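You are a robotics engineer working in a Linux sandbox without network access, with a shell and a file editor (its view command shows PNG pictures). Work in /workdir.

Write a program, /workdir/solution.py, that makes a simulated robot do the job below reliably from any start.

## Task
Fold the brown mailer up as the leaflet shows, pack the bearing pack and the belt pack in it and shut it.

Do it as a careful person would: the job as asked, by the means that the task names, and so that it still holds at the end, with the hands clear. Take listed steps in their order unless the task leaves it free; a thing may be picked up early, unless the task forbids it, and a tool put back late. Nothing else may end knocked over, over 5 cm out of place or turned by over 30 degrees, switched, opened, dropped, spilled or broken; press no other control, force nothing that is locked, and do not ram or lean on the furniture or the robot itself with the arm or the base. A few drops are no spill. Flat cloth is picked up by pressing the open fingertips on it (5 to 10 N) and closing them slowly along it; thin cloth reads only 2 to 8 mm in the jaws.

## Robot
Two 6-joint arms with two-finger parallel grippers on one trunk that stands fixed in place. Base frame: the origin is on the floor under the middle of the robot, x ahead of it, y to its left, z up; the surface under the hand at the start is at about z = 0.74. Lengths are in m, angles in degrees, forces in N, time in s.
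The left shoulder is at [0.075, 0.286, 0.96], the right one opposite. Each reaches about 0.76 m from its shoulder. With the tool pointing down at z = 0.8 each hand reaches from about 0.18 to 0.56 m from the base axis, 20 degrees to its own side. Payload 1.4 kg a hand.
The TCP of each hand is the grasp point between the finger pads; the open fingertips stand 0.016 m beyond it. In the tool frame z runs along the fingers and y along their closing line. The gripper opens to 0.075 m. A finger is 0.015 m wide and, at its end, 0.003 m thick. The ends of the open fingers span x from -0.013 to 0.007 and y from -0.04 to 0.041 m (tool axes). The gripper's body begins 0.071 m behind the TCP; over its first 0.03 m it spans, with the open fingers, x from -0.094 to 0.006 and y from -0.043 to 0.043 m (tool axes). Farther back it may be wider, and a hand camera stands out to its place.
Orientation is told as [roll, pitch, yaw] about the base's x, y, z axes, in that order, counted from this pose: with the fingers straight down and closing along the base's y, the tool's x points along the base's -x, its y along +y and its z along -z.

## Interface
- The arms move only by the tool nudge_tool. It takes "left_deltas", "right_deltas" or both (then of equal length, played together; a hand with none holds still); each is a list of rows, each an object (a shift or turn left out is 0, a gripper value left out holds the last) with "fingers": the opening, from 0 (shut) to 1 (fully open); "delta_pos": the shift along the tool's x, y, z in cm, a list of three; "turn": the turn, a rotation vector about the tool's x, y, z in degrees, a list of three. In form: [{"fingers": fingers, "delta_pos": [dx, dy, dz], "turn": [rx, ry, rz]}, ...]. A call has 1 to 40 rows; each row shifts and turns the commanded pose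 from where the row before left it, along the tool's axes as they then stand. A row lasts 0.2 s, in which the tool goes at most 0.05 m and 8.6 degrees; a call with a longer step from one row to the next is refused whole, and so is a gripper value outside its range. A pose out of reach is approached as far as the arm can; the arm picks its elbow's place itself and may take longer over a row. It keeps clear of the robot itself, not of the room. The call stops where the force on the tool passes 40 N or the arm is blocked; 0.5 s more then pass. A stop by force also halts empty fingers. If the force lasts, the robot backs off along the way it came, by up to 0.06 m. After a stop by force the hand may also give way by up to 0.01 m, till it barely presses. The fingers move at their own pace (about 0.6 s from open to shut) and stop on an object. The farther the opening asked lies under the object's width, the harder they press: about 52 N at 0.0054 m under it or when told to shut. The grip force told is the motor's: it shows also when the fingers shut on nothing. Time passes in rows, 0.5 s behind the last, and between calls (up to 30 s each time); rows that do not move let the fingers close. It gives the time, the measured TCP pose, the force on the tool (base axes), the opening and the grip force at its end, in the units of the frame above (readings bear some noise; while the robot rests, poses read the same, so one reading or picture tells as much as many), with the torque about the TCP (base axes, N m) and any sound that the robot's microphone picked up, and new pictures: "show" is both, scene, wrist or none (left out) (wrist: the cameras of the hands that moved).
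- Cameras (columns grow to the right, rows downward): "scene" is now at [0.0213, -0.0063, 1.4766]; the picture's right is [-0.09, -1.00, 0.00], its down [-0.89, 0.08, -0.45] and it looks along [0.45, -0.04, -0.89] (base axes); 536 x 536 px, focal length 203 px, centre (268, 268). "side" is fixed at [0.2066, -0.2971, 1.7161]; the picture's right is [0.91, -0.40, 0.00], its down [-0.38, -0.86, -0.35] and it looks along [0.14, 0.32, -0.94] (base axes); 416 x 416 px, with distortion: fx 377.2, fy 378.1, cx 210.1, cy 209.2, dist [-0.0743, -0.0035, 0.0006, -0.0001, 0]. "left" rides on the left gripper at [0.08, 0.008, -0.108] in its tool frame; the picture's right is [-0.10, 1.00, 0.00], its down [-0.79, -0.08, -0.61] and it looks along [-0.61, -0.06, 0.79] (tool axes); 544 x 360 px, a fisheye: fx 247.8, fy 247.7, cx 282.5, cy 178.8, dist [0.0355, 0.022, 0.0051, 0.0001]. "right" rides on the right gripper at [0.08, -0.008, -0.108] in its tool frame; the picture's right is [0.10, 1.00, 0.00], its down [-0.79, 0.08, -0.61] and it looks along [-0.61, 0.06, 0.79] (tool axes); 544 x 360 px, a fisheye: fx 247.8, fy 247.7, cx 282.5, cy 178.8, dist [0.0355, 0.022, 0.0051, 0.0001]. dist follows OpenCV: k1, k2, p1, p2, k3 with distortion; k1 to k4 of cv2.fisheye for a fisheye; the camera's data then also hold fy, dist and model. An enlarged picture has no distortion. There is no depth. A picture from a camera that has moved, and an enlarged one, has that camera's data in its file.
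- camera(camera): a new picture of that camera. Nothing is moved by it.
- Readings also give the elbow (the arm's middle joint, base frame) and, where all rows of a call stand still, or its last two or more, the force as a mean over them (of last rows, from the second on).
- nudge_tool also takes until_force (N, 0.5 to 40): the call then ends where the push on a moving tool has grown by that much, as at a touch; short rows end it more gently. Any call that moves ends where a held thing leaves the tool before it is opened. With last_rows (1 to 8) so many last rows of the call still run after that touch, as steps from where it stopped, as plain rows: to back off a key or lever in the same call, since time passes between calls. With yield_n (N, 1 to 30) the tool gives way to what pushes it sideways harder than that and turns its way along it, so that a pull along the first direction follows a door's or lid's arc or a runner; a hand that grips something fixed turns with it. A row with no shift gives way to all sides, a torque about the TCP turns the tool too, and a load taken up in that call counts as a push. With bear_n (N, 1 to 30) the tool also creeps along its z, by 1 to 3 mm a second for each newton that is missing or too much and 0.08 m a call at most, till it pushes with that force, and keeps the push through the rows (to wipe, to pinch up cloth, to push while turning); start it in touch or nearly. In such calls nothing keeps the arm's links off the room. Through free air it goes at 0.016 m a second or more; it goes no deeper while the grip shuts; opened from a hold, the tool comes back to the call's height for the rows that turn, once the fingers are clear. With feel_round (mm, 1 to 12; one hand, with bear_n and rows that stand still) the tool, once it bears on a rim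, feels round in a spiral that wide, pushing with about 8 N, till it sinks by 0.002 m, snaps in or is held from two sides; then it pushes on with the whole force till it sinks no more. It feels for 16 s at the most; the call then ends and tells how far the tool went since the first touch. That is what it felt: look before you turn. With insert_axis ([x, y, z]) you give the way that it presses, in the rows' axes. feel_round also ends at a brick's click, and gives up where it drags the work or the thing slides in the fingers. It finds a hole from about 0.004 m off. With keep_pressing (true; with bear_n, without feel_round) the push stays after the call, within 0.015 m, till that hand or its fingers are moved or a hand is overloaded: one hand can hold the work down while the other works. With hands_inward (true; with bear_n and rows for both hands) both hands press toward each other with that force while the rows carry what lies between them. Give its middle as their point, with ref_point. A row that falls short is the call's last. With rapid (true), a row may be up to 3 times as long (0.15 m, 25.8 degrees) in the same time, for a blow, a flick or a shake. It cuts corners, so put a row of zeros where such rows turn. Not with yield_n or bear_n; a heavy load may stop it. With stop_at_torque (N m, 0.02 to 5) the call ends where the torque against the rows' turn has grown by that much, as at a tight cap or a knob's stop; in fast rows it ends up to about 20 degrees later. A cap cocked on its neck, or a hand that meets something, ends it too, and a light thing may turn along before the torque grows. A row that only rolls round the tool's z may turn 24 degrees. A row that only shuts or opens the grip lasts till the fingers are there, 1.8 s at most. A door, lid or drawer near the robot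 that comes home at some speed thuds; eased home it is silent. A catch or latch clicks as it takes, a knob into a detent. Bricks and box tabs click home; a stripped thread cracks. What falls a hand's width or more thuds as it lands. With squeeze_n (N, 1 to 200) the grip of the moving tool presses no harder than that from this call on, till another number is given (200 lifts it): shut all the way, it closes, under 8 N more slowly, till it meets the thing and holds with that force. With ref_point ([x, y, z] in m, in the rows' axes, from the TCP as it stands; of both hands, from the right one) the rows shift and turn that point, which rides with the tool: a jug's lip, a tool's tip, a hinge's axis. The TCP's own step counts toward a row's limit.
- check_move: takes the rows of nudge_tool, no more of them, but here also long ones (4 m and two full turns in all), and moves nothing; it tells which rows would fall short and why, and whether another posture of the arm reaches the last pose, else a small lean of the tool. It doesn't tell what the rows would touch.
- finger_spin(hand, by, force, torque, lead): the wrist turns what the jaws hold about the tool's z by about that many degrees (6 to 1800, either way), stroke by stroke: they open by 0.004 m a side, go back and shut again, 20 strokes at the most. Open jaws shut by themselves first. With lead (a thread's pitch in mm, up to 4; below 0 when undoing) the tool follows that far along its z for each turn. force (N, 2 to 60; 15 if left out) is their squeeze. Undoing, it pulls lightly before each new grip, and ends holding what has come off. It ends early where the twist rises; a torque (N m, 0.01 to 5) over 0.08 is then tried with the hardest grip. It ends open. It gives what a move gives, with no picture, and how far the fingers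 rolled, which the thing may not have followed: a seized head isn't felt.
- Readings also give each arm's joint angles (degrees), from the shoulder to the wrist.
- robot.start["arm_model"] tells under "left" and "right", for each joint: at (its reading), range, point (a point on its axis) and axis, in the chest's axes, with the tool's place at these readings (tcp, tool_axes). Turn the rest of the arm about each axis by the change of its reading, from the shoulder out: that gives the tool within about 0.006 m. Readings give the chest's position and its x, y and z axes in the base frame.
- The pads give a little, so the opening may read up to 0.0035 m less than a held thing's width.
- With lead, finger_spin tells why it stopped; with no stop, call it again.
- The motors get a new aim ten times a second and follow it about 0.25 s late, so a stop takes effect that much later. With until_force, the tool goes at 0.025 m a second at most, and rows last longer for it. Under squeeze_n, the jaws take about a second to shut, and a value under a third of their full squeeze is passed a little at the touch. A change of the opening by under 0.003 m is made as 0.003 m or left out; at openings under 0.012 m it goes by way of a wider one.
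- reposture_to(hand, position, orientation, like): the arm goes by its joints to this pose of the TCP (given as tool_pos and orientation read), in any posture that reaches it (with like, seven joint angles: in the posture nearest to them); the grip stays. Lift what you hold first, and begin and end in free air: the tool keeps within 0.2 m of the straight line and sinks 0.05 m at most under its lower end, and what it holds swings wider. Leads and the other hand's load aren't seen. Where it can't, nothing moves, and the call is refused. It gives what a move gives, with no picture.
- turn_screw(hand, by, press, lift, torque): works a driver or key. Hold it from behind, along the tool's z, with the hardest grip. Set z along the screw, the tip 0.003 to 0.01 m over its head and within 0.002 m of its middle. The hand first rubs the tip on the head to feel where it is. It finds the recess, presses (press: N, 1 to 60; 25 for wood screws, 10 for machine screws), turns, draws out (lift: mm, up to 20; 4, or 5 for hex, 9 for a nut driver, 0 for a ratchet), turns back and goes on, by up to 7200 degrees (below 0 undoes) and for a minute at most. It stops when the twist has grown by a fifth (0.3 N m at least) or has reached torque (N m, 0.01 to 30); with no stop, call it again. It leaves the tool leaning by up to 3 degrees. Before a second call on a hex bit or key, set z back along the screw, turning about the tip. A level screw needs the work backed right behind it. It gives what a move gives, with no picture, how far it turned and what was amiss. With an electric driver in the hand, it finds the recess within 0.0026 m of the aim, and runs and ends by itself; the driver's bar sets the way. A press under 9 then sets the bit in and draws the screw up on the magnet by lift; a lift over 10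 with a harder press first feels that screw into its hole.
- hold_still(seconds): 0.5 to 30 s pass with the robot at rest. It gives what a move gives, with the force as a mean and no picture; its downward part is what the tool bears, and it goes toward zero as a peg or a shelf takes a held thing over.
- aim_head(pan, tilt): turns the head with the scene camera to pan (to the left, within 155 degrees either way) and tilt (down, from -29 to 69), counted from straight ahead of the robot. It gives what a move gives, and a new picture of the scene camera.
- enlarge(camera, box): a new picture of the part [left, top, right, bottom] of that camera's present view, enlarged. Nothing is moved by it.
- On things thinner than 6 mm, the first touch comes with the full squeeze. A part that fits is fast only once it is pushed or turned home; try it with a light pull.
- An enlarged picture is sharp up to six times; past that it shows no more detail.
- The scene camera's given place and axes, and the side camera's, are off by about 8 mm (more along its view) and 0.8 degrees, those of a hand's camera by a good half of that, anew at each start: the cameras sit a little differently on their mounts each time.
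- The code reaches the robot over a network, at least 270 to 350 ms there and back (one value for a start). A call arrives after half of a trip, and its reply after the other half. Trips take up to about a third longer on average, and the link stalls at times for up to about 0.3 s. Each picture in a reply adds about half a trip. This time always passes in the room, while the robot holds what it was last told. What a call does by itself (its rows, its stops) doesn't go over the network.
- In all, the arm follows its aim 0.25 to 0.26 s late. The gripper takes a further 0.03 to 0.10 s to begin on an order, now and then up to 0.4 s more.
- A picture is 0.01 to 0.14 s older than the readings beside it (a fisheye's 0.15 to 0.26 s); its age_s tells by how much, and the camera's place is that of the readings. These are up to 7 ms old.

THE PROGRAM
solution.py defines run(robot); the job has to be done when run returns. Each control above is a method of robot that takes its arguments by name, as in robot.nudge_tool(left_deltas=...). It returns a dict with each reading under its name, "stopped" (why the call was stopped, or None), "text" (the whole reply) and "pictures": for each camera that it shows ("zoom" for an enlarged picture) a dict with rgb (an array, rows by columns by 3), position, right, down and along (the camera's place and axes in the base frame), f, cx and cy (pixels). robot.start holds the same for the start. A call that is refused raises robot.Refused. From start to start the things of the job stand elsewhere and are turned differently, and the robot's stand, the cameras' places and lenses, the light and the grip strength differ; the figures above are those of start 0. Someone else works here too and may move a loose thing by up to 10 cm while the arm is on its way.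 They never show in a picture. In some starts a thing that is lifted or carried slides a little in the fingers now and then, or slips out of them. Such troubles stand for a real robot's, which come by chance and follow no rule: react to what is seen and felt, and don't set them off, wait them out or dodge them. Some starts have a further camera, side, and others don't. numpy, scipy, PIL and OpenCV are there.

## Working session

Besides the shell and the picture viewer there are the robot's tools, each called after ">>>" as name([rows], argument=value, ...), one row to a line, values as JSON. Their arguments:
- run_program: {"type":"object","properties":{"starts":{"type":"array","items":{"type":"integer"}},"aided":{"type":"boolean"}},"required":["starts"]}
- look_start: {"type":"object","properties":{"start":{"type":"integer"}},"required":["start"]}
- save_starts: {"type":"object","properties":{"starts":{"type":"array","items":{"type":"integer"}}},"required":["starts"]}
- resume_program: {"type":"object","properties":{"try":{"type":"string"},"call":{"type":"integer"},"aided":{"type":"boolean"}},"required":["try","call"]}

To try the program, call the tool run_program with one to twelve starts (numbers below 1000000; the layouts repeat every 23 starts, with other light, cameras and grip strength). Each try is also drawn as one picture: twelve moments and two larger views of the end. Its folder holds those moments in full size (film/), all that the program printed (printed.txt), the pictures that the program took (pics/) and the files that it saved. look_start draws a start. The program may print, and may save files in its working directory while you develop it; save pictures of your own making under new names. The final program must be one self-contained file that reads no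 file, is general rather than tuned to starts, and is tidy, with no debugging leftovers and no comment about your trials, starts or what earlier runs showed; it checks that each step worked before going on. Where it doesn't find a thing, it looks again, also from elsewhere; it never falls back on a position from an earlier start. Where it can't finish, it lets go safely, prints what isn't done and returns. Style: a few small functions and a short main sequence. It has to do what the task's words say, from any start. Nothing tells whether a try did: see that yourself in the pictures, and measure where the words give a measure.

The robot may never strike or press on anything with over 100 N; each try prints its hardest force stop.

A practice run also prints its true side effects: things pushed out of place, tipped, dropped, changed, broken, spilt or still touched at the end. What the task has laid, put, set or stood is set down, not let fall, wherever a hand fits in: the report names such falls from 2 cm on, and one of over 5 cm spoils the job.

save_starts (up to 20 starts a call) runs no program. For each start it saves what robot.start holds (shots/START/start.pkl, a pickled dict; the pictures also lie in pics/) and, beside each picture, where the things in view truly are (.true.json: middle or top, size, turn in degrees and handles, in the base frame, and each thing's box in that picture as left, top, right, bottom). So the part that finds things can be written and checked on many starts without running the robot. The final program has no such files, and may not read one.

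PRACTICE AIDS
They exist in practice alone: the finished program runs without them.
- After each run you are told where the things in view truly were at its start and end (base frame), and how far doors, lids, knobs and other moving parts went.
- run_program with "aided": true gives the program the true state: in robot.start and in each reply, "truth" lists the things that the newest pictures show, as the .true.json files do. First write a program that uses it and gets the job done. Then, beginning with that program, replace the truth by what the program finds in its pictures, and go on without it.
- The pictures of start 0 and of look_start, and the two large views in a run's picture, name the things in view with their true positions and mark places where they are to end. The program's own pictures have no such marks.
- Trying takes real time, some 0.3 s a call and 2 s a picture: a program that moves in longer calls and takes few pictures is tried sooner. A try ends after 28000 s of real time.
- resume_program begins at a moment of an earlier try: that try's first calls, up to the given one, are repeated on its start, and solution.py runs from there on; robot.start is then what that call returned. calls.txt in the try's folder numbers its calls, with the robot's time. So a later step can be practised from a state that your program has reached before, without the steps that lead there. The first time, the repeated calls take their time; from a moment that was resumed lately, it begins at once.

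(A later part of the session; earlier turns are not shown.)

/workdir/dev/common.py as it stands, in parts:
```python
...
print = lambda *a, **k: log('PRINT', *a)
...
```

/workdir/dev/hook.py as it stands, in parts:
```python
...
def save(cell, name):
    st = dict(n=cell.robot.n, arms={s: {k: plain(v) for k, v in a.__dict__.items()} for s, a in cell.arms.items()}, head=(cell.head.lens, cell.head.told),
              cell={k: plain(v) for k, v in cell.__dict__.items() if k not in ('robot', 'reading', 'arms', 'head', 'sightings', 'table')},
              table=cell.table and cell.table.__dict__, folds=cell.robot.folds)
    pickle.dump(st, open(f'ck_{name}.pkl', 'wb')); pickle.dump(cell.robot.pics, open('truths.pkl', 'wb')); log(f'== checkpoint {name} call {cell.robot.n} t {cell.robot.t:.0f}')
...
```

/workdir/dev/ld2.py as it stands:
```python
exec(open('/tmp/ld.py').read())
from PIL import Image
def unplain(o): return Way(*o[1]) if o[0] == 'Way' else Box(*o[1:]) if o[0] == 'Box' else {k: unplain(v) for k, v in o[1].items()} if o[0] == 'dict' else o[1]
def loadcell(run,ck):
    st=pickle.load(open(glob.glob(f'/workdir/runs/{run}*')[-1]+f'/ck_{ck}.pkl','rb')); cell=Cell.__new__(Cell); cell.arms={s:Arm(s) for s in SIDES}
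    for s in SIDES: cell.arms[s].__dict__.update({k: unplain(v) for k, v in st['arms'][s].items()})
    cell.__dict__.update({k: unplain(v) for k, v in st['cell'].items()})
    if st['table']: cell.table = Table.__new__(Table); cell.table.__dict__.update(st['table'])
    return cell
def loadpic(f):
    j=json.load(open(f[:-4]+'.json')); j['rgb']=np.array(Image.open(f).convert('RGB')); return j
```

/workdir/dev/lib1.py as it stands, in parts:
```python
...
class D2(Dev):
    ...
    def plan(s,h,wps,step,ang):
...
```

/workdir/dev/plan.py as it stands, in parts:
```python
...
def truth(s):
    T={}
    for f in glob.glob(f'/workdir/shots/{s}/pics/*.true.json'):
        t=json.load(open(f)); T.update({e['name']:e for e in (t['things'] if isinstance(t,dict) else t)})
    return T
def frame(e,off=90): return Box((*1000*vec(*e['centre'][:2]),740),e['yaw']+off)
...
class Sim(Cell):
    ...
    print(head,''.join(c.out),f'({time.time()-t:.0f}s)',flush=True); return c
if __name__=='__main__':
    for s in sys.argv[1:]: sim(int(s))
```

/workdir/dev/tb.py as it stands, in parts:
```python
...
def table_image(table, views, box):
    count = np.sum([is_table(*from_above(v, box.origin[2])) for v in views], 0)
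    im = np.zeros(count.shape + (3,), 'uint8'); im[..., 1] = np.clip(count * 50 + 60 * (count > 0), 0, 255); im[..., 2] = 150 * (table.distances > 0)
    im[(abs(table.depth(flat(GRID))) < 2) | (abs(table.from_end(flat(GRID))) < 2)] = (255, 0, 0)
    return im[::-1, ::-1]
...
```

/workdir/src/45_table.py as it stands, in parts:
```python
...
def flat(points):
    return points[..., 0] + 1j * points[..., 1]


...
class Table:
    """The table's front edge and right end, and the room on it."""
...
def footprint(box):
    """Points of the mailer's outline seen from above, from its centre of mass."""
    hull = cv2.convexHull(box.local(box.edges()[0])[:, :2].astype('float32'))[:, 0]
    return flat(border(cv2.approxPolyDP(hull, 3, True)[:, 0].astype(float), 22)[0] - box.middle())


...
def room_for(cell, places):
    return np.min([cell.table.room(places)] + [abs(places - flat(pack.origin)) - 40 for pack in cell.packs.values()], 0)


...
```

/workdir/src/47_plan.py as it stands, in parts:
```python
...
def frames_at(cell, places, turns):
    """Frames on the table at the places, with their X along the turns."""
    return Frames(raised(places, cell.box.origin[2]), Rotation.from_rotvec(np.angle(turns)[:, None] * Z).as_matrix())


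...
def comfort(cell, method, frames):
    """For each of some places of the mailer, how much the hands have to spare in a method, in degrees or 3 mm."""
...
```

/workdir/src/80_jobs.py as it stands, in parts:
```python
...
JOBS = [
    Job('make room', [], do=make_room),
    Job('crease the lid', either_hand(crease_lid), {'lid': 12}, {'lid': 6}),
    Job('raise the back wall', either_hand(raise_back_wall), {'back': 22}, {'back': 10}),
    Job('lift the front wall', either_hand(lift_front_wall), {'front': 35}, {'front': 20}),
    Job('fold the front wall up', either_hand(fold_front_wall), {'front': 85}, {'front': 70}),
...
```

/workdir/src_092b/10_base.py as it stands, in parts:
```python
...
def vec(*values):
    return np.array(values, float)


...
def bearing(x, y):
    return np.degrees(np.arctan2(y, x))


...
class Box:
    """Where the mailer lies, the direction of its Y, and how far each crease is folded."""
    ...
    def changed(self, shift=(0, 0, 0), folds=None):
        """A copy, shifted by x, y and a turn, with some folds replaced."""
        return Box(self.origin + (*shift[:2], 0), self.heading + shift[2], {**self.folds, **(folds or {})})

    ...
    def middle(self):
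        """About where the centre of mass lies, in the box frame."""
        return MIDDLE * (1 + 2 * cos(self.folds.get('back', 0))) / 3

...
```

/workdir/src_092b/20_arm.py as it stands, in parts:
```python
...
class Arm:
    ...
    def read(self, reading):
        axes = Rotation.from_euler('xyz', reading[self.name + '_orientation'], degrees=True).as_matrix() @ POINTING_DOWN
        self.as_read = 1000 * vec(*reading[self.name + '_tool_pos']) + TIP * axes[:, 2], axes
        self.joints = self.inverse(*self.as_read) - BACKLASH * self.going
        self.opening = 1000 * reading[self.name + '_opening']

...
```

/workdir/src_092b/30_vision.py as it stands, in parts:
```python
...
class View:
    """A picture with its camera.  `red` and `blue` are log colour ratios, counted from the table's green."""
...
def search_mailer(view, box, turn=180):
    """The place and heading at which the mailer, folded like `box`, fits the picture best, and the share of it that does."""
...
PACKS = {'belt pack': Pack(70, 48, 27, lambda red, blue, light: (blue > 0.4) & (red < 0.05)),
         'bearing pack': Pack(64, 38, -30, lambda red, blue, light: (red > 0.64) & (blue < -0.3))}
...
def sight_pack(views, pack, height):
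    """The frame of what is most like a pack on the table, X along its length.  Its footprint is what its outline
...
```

View /tmp/a.png

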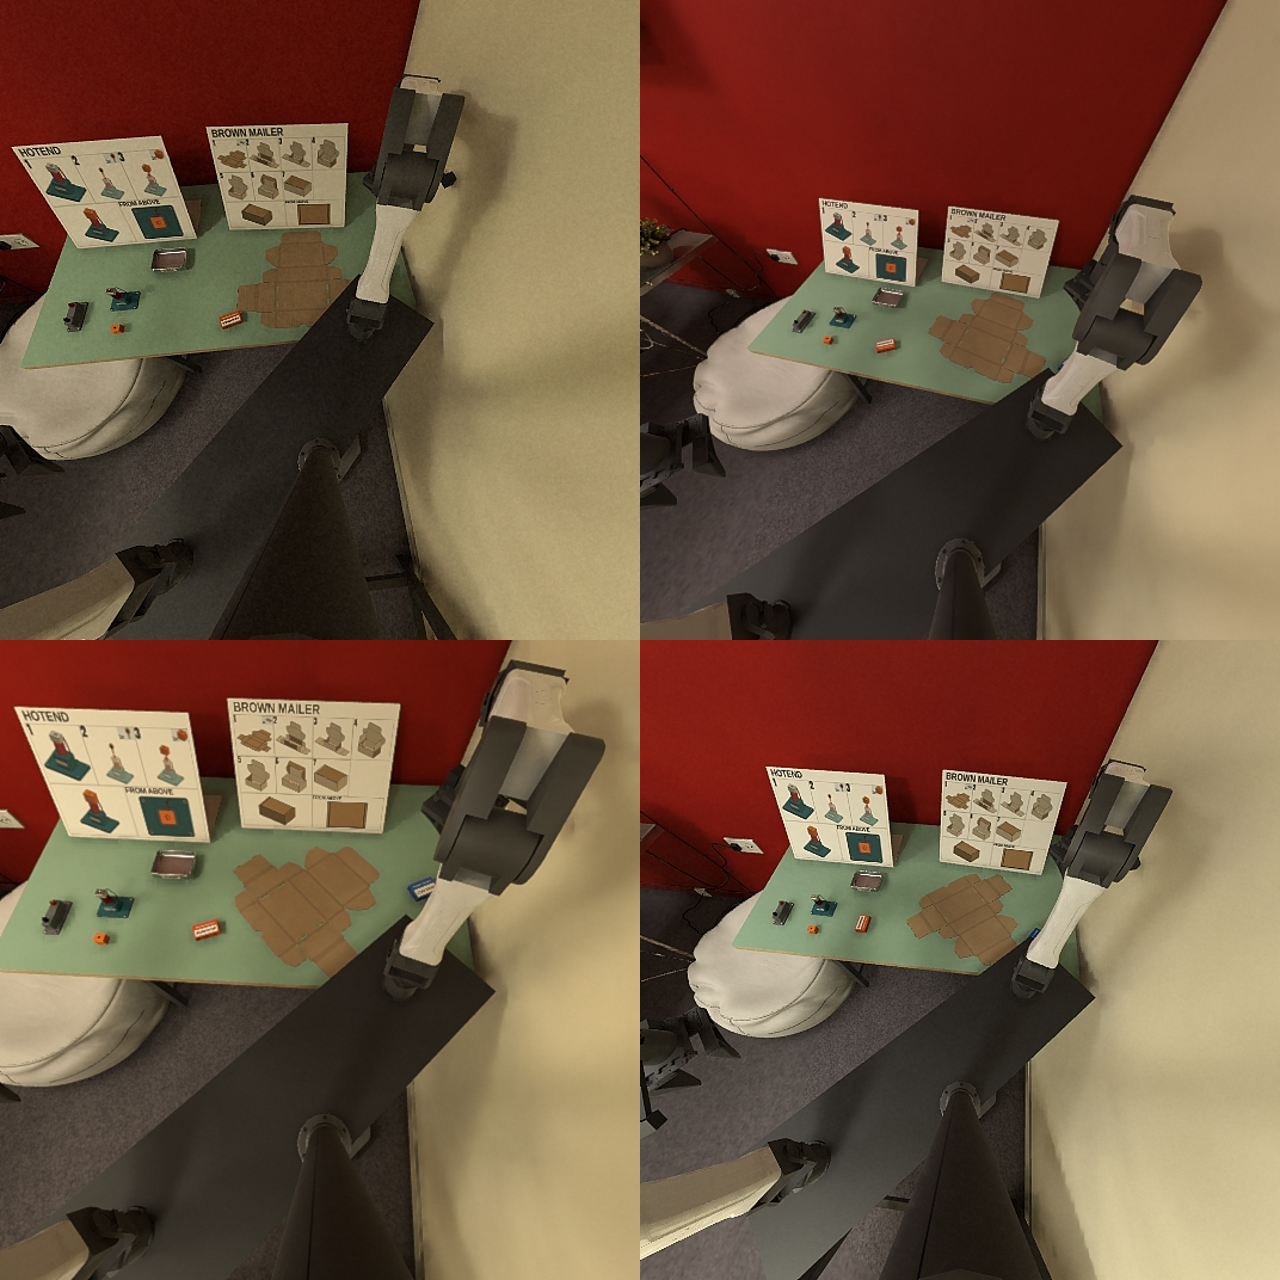

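```bash
cd /workdir; sed -n '1,75p' src/30_vision.py; cat > /tmp/t.py <<'E'
exec(open('/workdir/dev/plan.py').read().split("class Sim")[0])
for s in (11,13,14,22,103,105,106,114):
    T=truth(s); v=View(loadpic(sorted(glob.glob(f'/workdir/shots/{s}/pics/*scene.png'))[0])); box=frame(T['brown mailer']); t=Table([v],box)
    print(s,f'edge {t.edge:.0f} inward {np.angle(t.inward,deg=True):.1f} end {t.end:.0f}',{k:np.round(complex(*1000*vec(*e['centre'][:2]))/t.inward-t.edge) for k,e in T.items() if 'centre' in e and not k.startswith('brown mailer ')})
print('ref',RT.edge,RT.end,RT.inward,{k:np.round(complex(*1000*vec(*e['centre'][:2]))-RT.edge) for k,e in truth(6).items() if 'centre' in e and not k.startswith('brown mailer ')})
E
python3 /tmp/t.py | cut -c1-400
```

```text
# ---------------------------------------------------------------- pictures

def table_colour(red, blue, light):
    """The greenest of the colours that fill a good part of a picture."""
    plausible = (light > 4.1) & (red > -0.3) & (red < 0.2) & (blue > -0.5) & (blue < -0.13)
    if plausible.sum() < 500:
        return -0.1, -0.3, 4.8
    centre = np.sort(red[plausible])[min(red.size // 60, plausible.sum() // 2)]
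    for _ in range(3):
        near = plausible & (abs(red - centre) < 0.05)
        centre = np.median(red[near])
    return [np.median(part[near]) for part in (red, blue, light)]


class View:
    """A picture with its camera.  `red` and `blue` are log colour ratios, counted from the table's green."""

    def __init__(self, picture, arm=None):
        self.lens = {key: picture.get(key) for key in ('f', 'fy', 'cx', 'cy', 'dist', 'model')}
        self.told = 1000 * vec(*picture['position']), np.c_[picture['right'], picture['down'], picture['along']]
        self.arm, self.joints, self.hand = arm, arm and arm.joints, arm and arm.as_read
        self.eye, self.axes = self.told
        logs = np.log(cv2.GaussianBlur(picture['rgb'].astype('float32'), (0, 0), 0.7) + 4)
        self.light, red, blue = logs[..., 1], logs[..., 0] - logs[..., 1], logs[..., 2] - logs[..., 1]
        table = table_colour(red, blue, self.light)
        self.red, self.blue, self.table_light = red - table[0], blue - table[1], table[2]

    def correct(self, errors):
        """Sets the camera's true place, from its arm's errors or from its own shift and turn."""
        eye, axes = self.told
        if self.arm:
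            (told_tip, told_tool), (tip, true_tool) = self.hand, self.arm.pose(self.joints, errors)
            eye = tip + true_tool @ ((eye - told_tip) @ told_tool + errors[4])
            self.eye, self.axes = eye, true_tool @ spin(errors[5]) @ told_tool.T @ axes
        else:
            self.eye, self.axes = eye + errors[0], spin(errors[1]) @ axes
        return self

    def project(self, points):
        x, y, z = np.moveaxis((points - self.eye) @ self.axes, -1, 0)
        lens = self.lens
        if lens['model'] == 'fisheye':
            radius = np.hypot(x, y) + 1e-9
            angle = np.arctan2(radius, z)
            scale = angle * np.polyval([*lens['dist'][::-1], 1], angle ** 2) / radius
        else:
            scale = 1 / np.maximum(z, 1)
        return np.stack([lens['cx'] + lens['f'] * x * scale, lens['cy'] + (lens['fy'] or lens['f']) * y * scale], -1)

    def sample(self, pixels, *channels):
        where = [pixels[..., 1] - 0.5, pixels[..., 0] - 0.5]
        return [map_coordinates(getattr(self, name), where, order=1, cval=np.nan) for name in channels or ('red', 'blue', 'light')]


def is_table(red, blue, light):
    return (abs(red) < 0.1) & (abs(blue) < 0.12) & (light > 3.3)


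def is_card(red, blue, light):
    return (red > 0.29) & (red < 0.62) & (blue < -0.06) & (blue > -0.42) & (light > 3.2)


CELL = 3
GRID = np.stack(np.meshgrid(np.arange(-100, 900, CELL), np.arange(-900, 800, CELL), indexing='ij'), -1)


def from_above(view, height):
    """The view's colours on a level grid."""
    return view.sample(view.project(np.dstack([GRID, np.full(GRID.shape[:2], height)])))


def search_mailer(view, box, turn=180):
    """The place and heading at which the mailer, folded like `box`, fits the picture best, and the share of it that does."""
    height, middle = box.origin[2] + CARD, box.point(MIDDLE)
    colours = from_above(view, height)
11 edge 280 inward -45.2 end -8 {'brown mailer': np.complex128(153-22j), 'bearing pack': np.complex128(86+204j), 'belt pack': np.complex128(209-302j), 'leaflet': np.complex128(530+7j)}
13 edge 335 inward -45.7 end -129 {'brown mailer': np.complex128(196+7j), 'bearing pack': np.complex128(107+346j), 'belt pack': np.complex128(160-287j)}
14 edge 288 inward -44.5 end -332 {'brown mailer': np.complex128(200+73j), 'bearing pack': np.complex128(128+285j), 'belt pack': np.complex128(280-278j), 'silicone sock': np.complex128(89+545j)}
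22 edge 328 inward -44.1 end -337 {'brown mailer': np.complex128(275+31j), 'bearing pack': np.complex128(147+373j), 'belt pack': np.complex128(148-245j), 'leaflet': np.complex128(563-74j)}
103 edge 284 inward -45.0 end -5 {'brown mailer': np.complex128(149-24j), 'bearing pack': np.complex128(83+203j), 'belt pack': np.complex128(204-304j)}
105 edge 333 inward -46.0 end -139 {'brown mailer': np.complex128(198+10j), 'bearing pack': np.complex128(107+348j), 'belt pack': np.complex128(163-285j)}
106 edge 288 inward -45.0 end 18 {'brown mailer': np.complex128(199+78j), 'bearing pack': np.complex128(125+289j), 'belt pack': np.complex128(282-272j)}
114 edge 353 inward -44.6 end -307 {'brown mailer': np.complex128(250+36j), 'bearing pack': np.complex128(120+376j), 'belt pack': np.complex128(126-241j)}
ref 274.21873417882273 -479.4969883815892 (0.9999862945171208-0.005235530337785973j) {'brown mailer': np.complex128(180-144j), 'bearing pack': np.complex128(139+298j), 'belt pack': np.complex128(226-410j), 'silicone sock': np.complex128(99+448j), 'scrap tray': np.complex128(339+318j)}
```

```bash
cd /workdir; sed -i 's/^SKEW=.*/SKEW={11:(283,-382),13:(333,-382),14:(283,-382),22:(333,-382)}/' dev/plan.py; cat > /tmp/t.py <<'E'
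exec(open('/workdir/dev/plan.py').read().split("if __name__")[0])
for s in (14,13):
    c=Sim(s); c.packs={}; T=c.table; print(s,T.edge)
    depth, along, turn = (part.ravel() for part in np.meshgrid(np.arange(5, 330, 15), np.arange(200, 850, 25), np.arange(-180, 180, 10)))
    origins, turns = (T.edge + depth + 1j * (T.end + along)) * T.inward, T.inward * np.exp(1j * np.radians(turn - 90))
    box=c.box
    for i,job in enumerate(JOBS):
        if job.methods:
            centres = origins + turns * flat(box.middle())
            free = (np.min([room_for(c, centres + turns * point) for point in footprint(box)], 0) > 16) & (T.depth(centres) > 45)
            fr=frames_at(c,origins[free],turns[free]); out=[]
            for m in job.methods:
                w=comfort(c,m,fr); k=w.argmax(); out.append(f'{"RL"[m.side<0]} {w[k]:.0f} n>4:{(w>4).sum()} at d{depth[free][k]} a{along[free][k]+T.end} t{turn[free][k]}')
            print('  ',i,job.name,' | '.join(out))
        box=box.changed(folds=job.folds)
E
python3 /tmp/t.py
```

```text
14 283
   1 crease the lid R 20 n>4:143 at d5 a43 t20 | L -1 n>4:0 at d170 a-132 t10
   2 raise the back wall R 20 n>4:261 at d65 a118 t40 | L 20 n>4:185 at d65 a93 t50
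   3 lift the front wall R 18 n>4:38 at d50 a268 t70 | L 20 n>4:650 at d200 a43 t0
   4 fold the front wall up R 16 n>4:62 at d80 a268 t60 | L 20 n>4:596 at d155 a93 t0
   5 fold the back wall up R 20 n>4:233 at d80 a168 t40 | L 16 n>4:29 at d20 a243 t50
   6 fold two ears in R 20 n>4:92 at d35 a343 t30
   7 fold two ears in L 18 n>4:143 at d50 a318 t60
   8 lift a side flap R 20 n>4:337 at d155 a168 t40
   9 roll a side wall in R 20 n>4:122 at d110 a268 t30
   10 lift a side flap L 20 n>4:701 at d170 a68 t30
   11 roll a side wall in L 20 n>4:166 at d65 a268 t50
   12 belt pack R 20 n>4:5228 at d305 a-132 t-70 | L 20 n>4:922 at d50 a118 t-50
   13 bearing pack R 20 n>4:5228 at d305 a-132 t-70 | L 20 n>4:922 at d50 a118 t-50
   14 fold the tuck flap R 10 n>4:10 at d65 a293 t40 | L 12 n>4:36 at d65 a218 t40
   15 fold the wings R 14 n>4:41 at d35 a268 t40 | L 14 n>4:27 at d35 a268 t50
   16 shut the lid R 20 n>4:400 at d155 a143 t60 | L 11 n>4:41 at d35 a218 t50
13 333
   1 crease the lid R 10 n>4:15 at d20 a-32 t50 | L -1 n>4:0 at d125 a-132 t10
   2 raise the back wall R 20 n>4:114 at d20 a143 t40 | L 20 n>4:93 at d20 a93 t50
   3 lift the front wall R 13 n>4:8 at d35 a243 t70 | L 20 n>4:734 at d155 a43 t0
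   4 fold the front wall up R 16 n>4:34 at d20 a293 t50 | L 20 n>4:620 at d110 a93 t0
   5 fold the back wall up R 20 n>4:188 at d50 a143 t40 | L 6 n>4:3 at d20 a218 t50
   6 fold two ears in R 17 n>4:54 at d35 a293 t30
   7 fold two ears in L 20 n>4:80 at d50 a268 t60
   8 lift a side flap R 20 n>4:228 at d95 a168 t40
   9 roll a side wall in R 20 n>4:77 at d50 a293 t30
   10 lift a side flap L 20 n>4:551 at d125 a68 t30
   11 roll a side wall in L 20 n>4:83 at d50 a268 t60
   12 belt pack R 20 n>4:5628 at d305 a-182 t-80 | L 20 n>4:418 at d35 a118 t-20
   13 bearing pack R 20 n>4:5628 at d305 a-182 t-80 | L 20 n>4:418 at d35 a118 t-20
   14 fold the tuck flap R 5 n>4:2 at d35 a293 t40 | L 10 n>4:4 at d35 a218 t40
   15 fold the wings R 13 n>4:9 at d35 a218 t40 | L 9 n>4:4 at d35 a218 t40
   16 shut the lid R 20 n>4:231 at d95 a143 t60 | L -1 n>4:0 at d200 a-32 t10
```

```bash
cd /workdir; sed -n '/^def match_outline/,/^def fit_mailer/p' src/30_vision.py; sed -n '/^def adjust/,/^def search_mailer/p' src/30_vision.py | head -40; cat > /tmp/t.py <<'E'
exec(open('/workdir/dev/plan.py').read().split("class Sim")[0])
for s,px in ((11,[(433,322),(392,295)]),(13,[(1122-640,443),(1052-640,369)]),(14,[(494,991-640),(404,914-640)]),(22,[(1094-640,997-640),(1036-640,942-640)])):
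    v=View(loadpic(sorted(glob.glob(f'/workdir/shots/{s}/pics/*scene.png'))[0]))
    for u,w in px:
        r=v.axes@vec((u*536/640-268)/v.lens['f'],(w*536/640-268)/v.lens['f'],1); print(s,v.eye+r*(855-v.eye[2])/r[2])
E
python3 /tmp/t.py
```

```text
def match_outline(view, box, reach, is_beyond):
    """Pairs points of the box's silhouette with the steps from card to what lies beyond, within `reach` pixels of them."""
    points, outward, faces = box.edges()
    pixels = view.project(points)
    along = unit(view.project(points + np.cross(outward, faces)) - pixels)
    normal = along[:, ::-1] * (1, -1)
    normal *= np.sign(((view.project(points + outward) - pixels) * normal).sum(1, keepdims=True))
    face = CARD / 2 * np.sign(((view.project(points + faces) - pixels) * normal).sum(1))
    points = points + faces * face[:, None]
    index = np.flatnonzero(np.isinf(box.first_hit(view.eye, points + 3 * outward)) & np.isinf(box.first_hit(view.eye, points + 7 * outward)))
    pixels, normal, offsets = view.project(points[index]), normal[index], np.arange(-reach - 3, reach + 3.1, 0.5)
    colours = view.sample(pixels[:, None] + normal[:, None] * offsets[:, None])
    red = np.nan_to_num(colours[0])
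    step = np.where(is_card(*colours)[:, :-12] & is_beyond(*colours)[:, 12:], red[:, 4:-8] - red[:, 8:-4], 0)
    near = abs(offsets[6:-6] - offsets[6:-6][(step - 0.002 * abs(offsets[6:-6])).argmax(1), None]) < 2.1
    weight = np.maximum(step * near, 0) ** 2
    found = weight.max(1) > 0.08 ** 2
    offset = (weight @ offsets[6:-6])[found] / weight.sum(1)[found] + 0.35
    return Match(index[found], face[index][found], normal[found], pixels[found] + normal[found] * offset[:, None])


def misfit(view, points, match):
    return ((view.project(points) - match.pixel) * match.normal).sum(1)


def sight_blank(view, box):
    """Finds the flat blank's outline in a view whose camera is known only roughly: its points and their pixels."""
    probe, nudge = copy.copy(view), np.zeros(6)

    def residuals(nudge):
        probe.eye, probe.axes = view.eye + nudge[:3], spin(nudge[3:]) @ view.axes
        return np.r_[misfit(probe, points, match), nudge / (15, 15, 15, 4, 4, 4)]

    for reach in (40, 25, 12, 6, 3, 3):
        match = match_outline(probe, box, reach, is_table)
        points = edge_points(box, match)
        nudge = least_squares(residuals, nudge, loss='cauchy', f_scale=max(0.7, reach / 5)).x
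        errors = residuals(nudge)[:-6]
    good = abs(errors) < 1.5
    if good.sum() < 70 or good.mean() < 0.8:
        return None
    keep = np.flatnonzero(good)[::max(1, good.sum() // 90)]
    return box.local(points[keep]), Match(*(part[keep] for part in match))


class Likeness:
    """Scores how well a mailer explains a picture: by the card that it covers, and by the dark lines of its cut edges."""

    def __init__(self, view):
        self.view = view
        lines = cv2.morphologyEx(view.light, cv2.MORPH_BLACKHAT, np.ones((7, 7)))
        self.card = cv2.morphologyEx(((view.red > 0.31) & (view.light > 2.9)).astype('uint8'), cv2.MORPH_CLOSE, np.ones((5, 5))) > 0
        self.table = is_table(view.red, view.blue, view.light) & ~self.card
        self.worth = (1.3 * self.card - 0.7 * self.table - 0.3).astype('float32')
        self.lines = cv2.GaussianBlur(np.clip(4 * lines - 0.5, 0, 1) * self.card, (0, 0), 2)

    def cover(self, box):
        mask = np.zeros(self.card.shape, 'uint8')
        for name, (axes, origin) in box.frames().items():
            corners = np.round(8 * self.view.project(origin + PANELS[name].outline @ axes[:, :2].T) - 4).astype('int32')
            cv2.fillPoly(mask, [corners], 1, shift=3)
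        return mask

    def score(self, box):
        points, outward, _ = (part[IS_CUT] for part in box.edges())
        facing = np.clip(2 * dot(outward, unit(self.view.eye - points)), 0, 1) * (box.first_hit(self.view.eye, points + outward) > 1)
        column, row = np.clip(self.view.project(points), 0, vec(*self.card.shape[::-1]) - 1).astype(int).T
        return cv2.sumElems(self.worth * self.cover(box))[0] + 40 * facing @ self.lines[row, column]

    def flaw(self, box):
        """The share of the mailer's area that is seen to be table, or by which the card is seen to reach beyond it."""
        cover, margin = self.cover(box), np.ones((9, 9))
        blobs = cv2.connectedComponents(self.card.astype('uint8'))[1]
        beyond = np.isin(blobs, blobs[self.card & (cover > 0)]) & (cv2.dilate(cover, margin, iterations=4) > cv2.dilate(cover, margin))
        beyond &= cv2.dilate(self.table.astype('uint8'), margin, iterations=2) > 0
        return ((self.table & (cv2.erode(cover, margin) > 0)).sum() + beyond.sum()) / max(1, cover.sum())


def fit_mailer(view, box, worked, alone):
def adjust(sightings, arms, head_errors, table):
    """Fits the arms' and cameras' errors, the table's height and the blank's places to all sightings.
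    Each sighting is (box, view, points of the blank, match).  Returns the head's errors and the last box."""
    boxes = list({id(box): box for box, *_ in sightings}.values())
    doubts = np.vstack([HEAD_DOUBT, ARM_DOUBT, ARM_DOUBT, [[60, 60, 20]] * len(boxes)])

    def unpack(values):
        rows = values[1:].reshape(-1, 3) * doubts
        placed = {id(box): Box((*box.origin[:2] + shift[:2], table + 5 * values[0]), box.heading + shift[2])
                  for box, shift in zip(boxes, rows[14:])}
        return {None: rows[:2], arms[RIGHT]: rows[2:8], arms[LEFT]: rows[8:14]}, placed

    def residuals(values):
        errors, placed = unpack(values)
        return np.concatenate([values] + [
            (0.3 if view.arm else 0.6) * misfit(view.correct(errors[view.arm]), placed[id(box)].point(points), match)
            for box, view, points, match in sightings])

    known = np.vstack([head_errors, arms[RIGHT].errors, arms[LEFT].errors, np.zeros((len(boxes), 3))])
    errors, placed = unpack(least_squares(residuals, np.r_[0, (known / doubts).ravel()], max_nfev=8).x)
    for arm in arms.values():
        arm.errors = errors[arm]
    return errors[None], placed[id(boxes[-1])]


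11 [ -77.6 -432.9  855. ]
11 [  49.1 -433.8  855. ]
13 [ -72.1 -435.2  855. ]
13 [ 153.3 -438.6  855. ]
14 [ -73.9 -440.9  855. ]
14 [ 168.6 -438.9  855. ]
22 [ -68.9 -429.4  855. ]
22 [ 143.4 -425.5  855. ]
```

```bash
cd /workdir; cat > /tmp/t.py <<'E'
exec(open('/workdir/dev/plan.py').read().split("class Sim")[0])
o=[]
for s in range(23):
    st=pickle.load(open(f'/workdir/shots/{s}/start.pkl','rb'))
    o.append(f"{s}:"+"/".join(f"{side*bearing(*(1000*vec(*st[n+'_tool_pos'])-vec(60,-300*side,0))[:2]):.0f}" for n,side in (('right',1),('left',-1))))
print(' '.join(o))
ims=[]
sys.argv=['']; exec(open('/workdir/dev/tb.py').read().split('\n',1)[1].split("if __name__")[0])
for s in (11,13,14,22,103,105):
    T=truth(s); vs=[View(loadpic(sorted(glob.glob(f'/workdir/shots/{s}/pics/*{k}.png'))[0])) for k in ('scene','right')]; box=frame(T['brown mailer']); t=Table(vs,box)
    print(s,f'edge {t.edge:.0f} inward {np.angle(t.inward,deg=True):.1f} end {t.end:.0f}', search_mailer(vs[0],Box((400,0,740),0))[0], [sight_pack(vs,p,740) and sight_pack(vs,p,740).origin for p in PACKS.values()]); ims.append(table_image(t,vs,box))
Image.fromarray(np.vstack([np.hstack(ims[i:i + 2]) for i in range(0, len(ims), 2)])).save('/tmp/a.png')
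E
python3 /tmp/t.py
```

```text
0:17/48 1:23/50 2:30/41 3:25/49 4:18/-36 5:17/38 6:9/-27 7:14/53 8:13/51 9:31/49 10:20/48 11:-69/-10 12:1/-24 13:-68/-10 14:-68/-10 15:15/-30 16:33/-31 17:30/-37 18:31/50 19:3/-19 20:33/-39 21:36/36 22:-69/-10
11 edge 251 inward -44.6 end -7 0.9723699 [array([ 128.1, -549.4,  740. ]), array([ 397.4, -118.2,  740. ])]
13 edge 334 inward -45.6 end -371 1.1275063 [array([ 143.3, -553.4,  740. ]), None]
14 edge 258 inward -25.7 end -632 1.1422002 [array([ 200.5, -576.2,  740. ]), array([497.6, -91.2, 740. ])]
22 edge 321 inward -42.1 end -416 1.1184497 [array([ 157.7, -517.9,  740. ]), None]
103 edge 253 inward -43.4 end -9 0.9845819 [array([ 131.6, -549.3,  740. ]), None]
105 edge 333 inward -46.0 end -367 1.1577988 [array([ 140.5, -551.3,  740. ]), array([556.9, -88.4, 740. ])]
```

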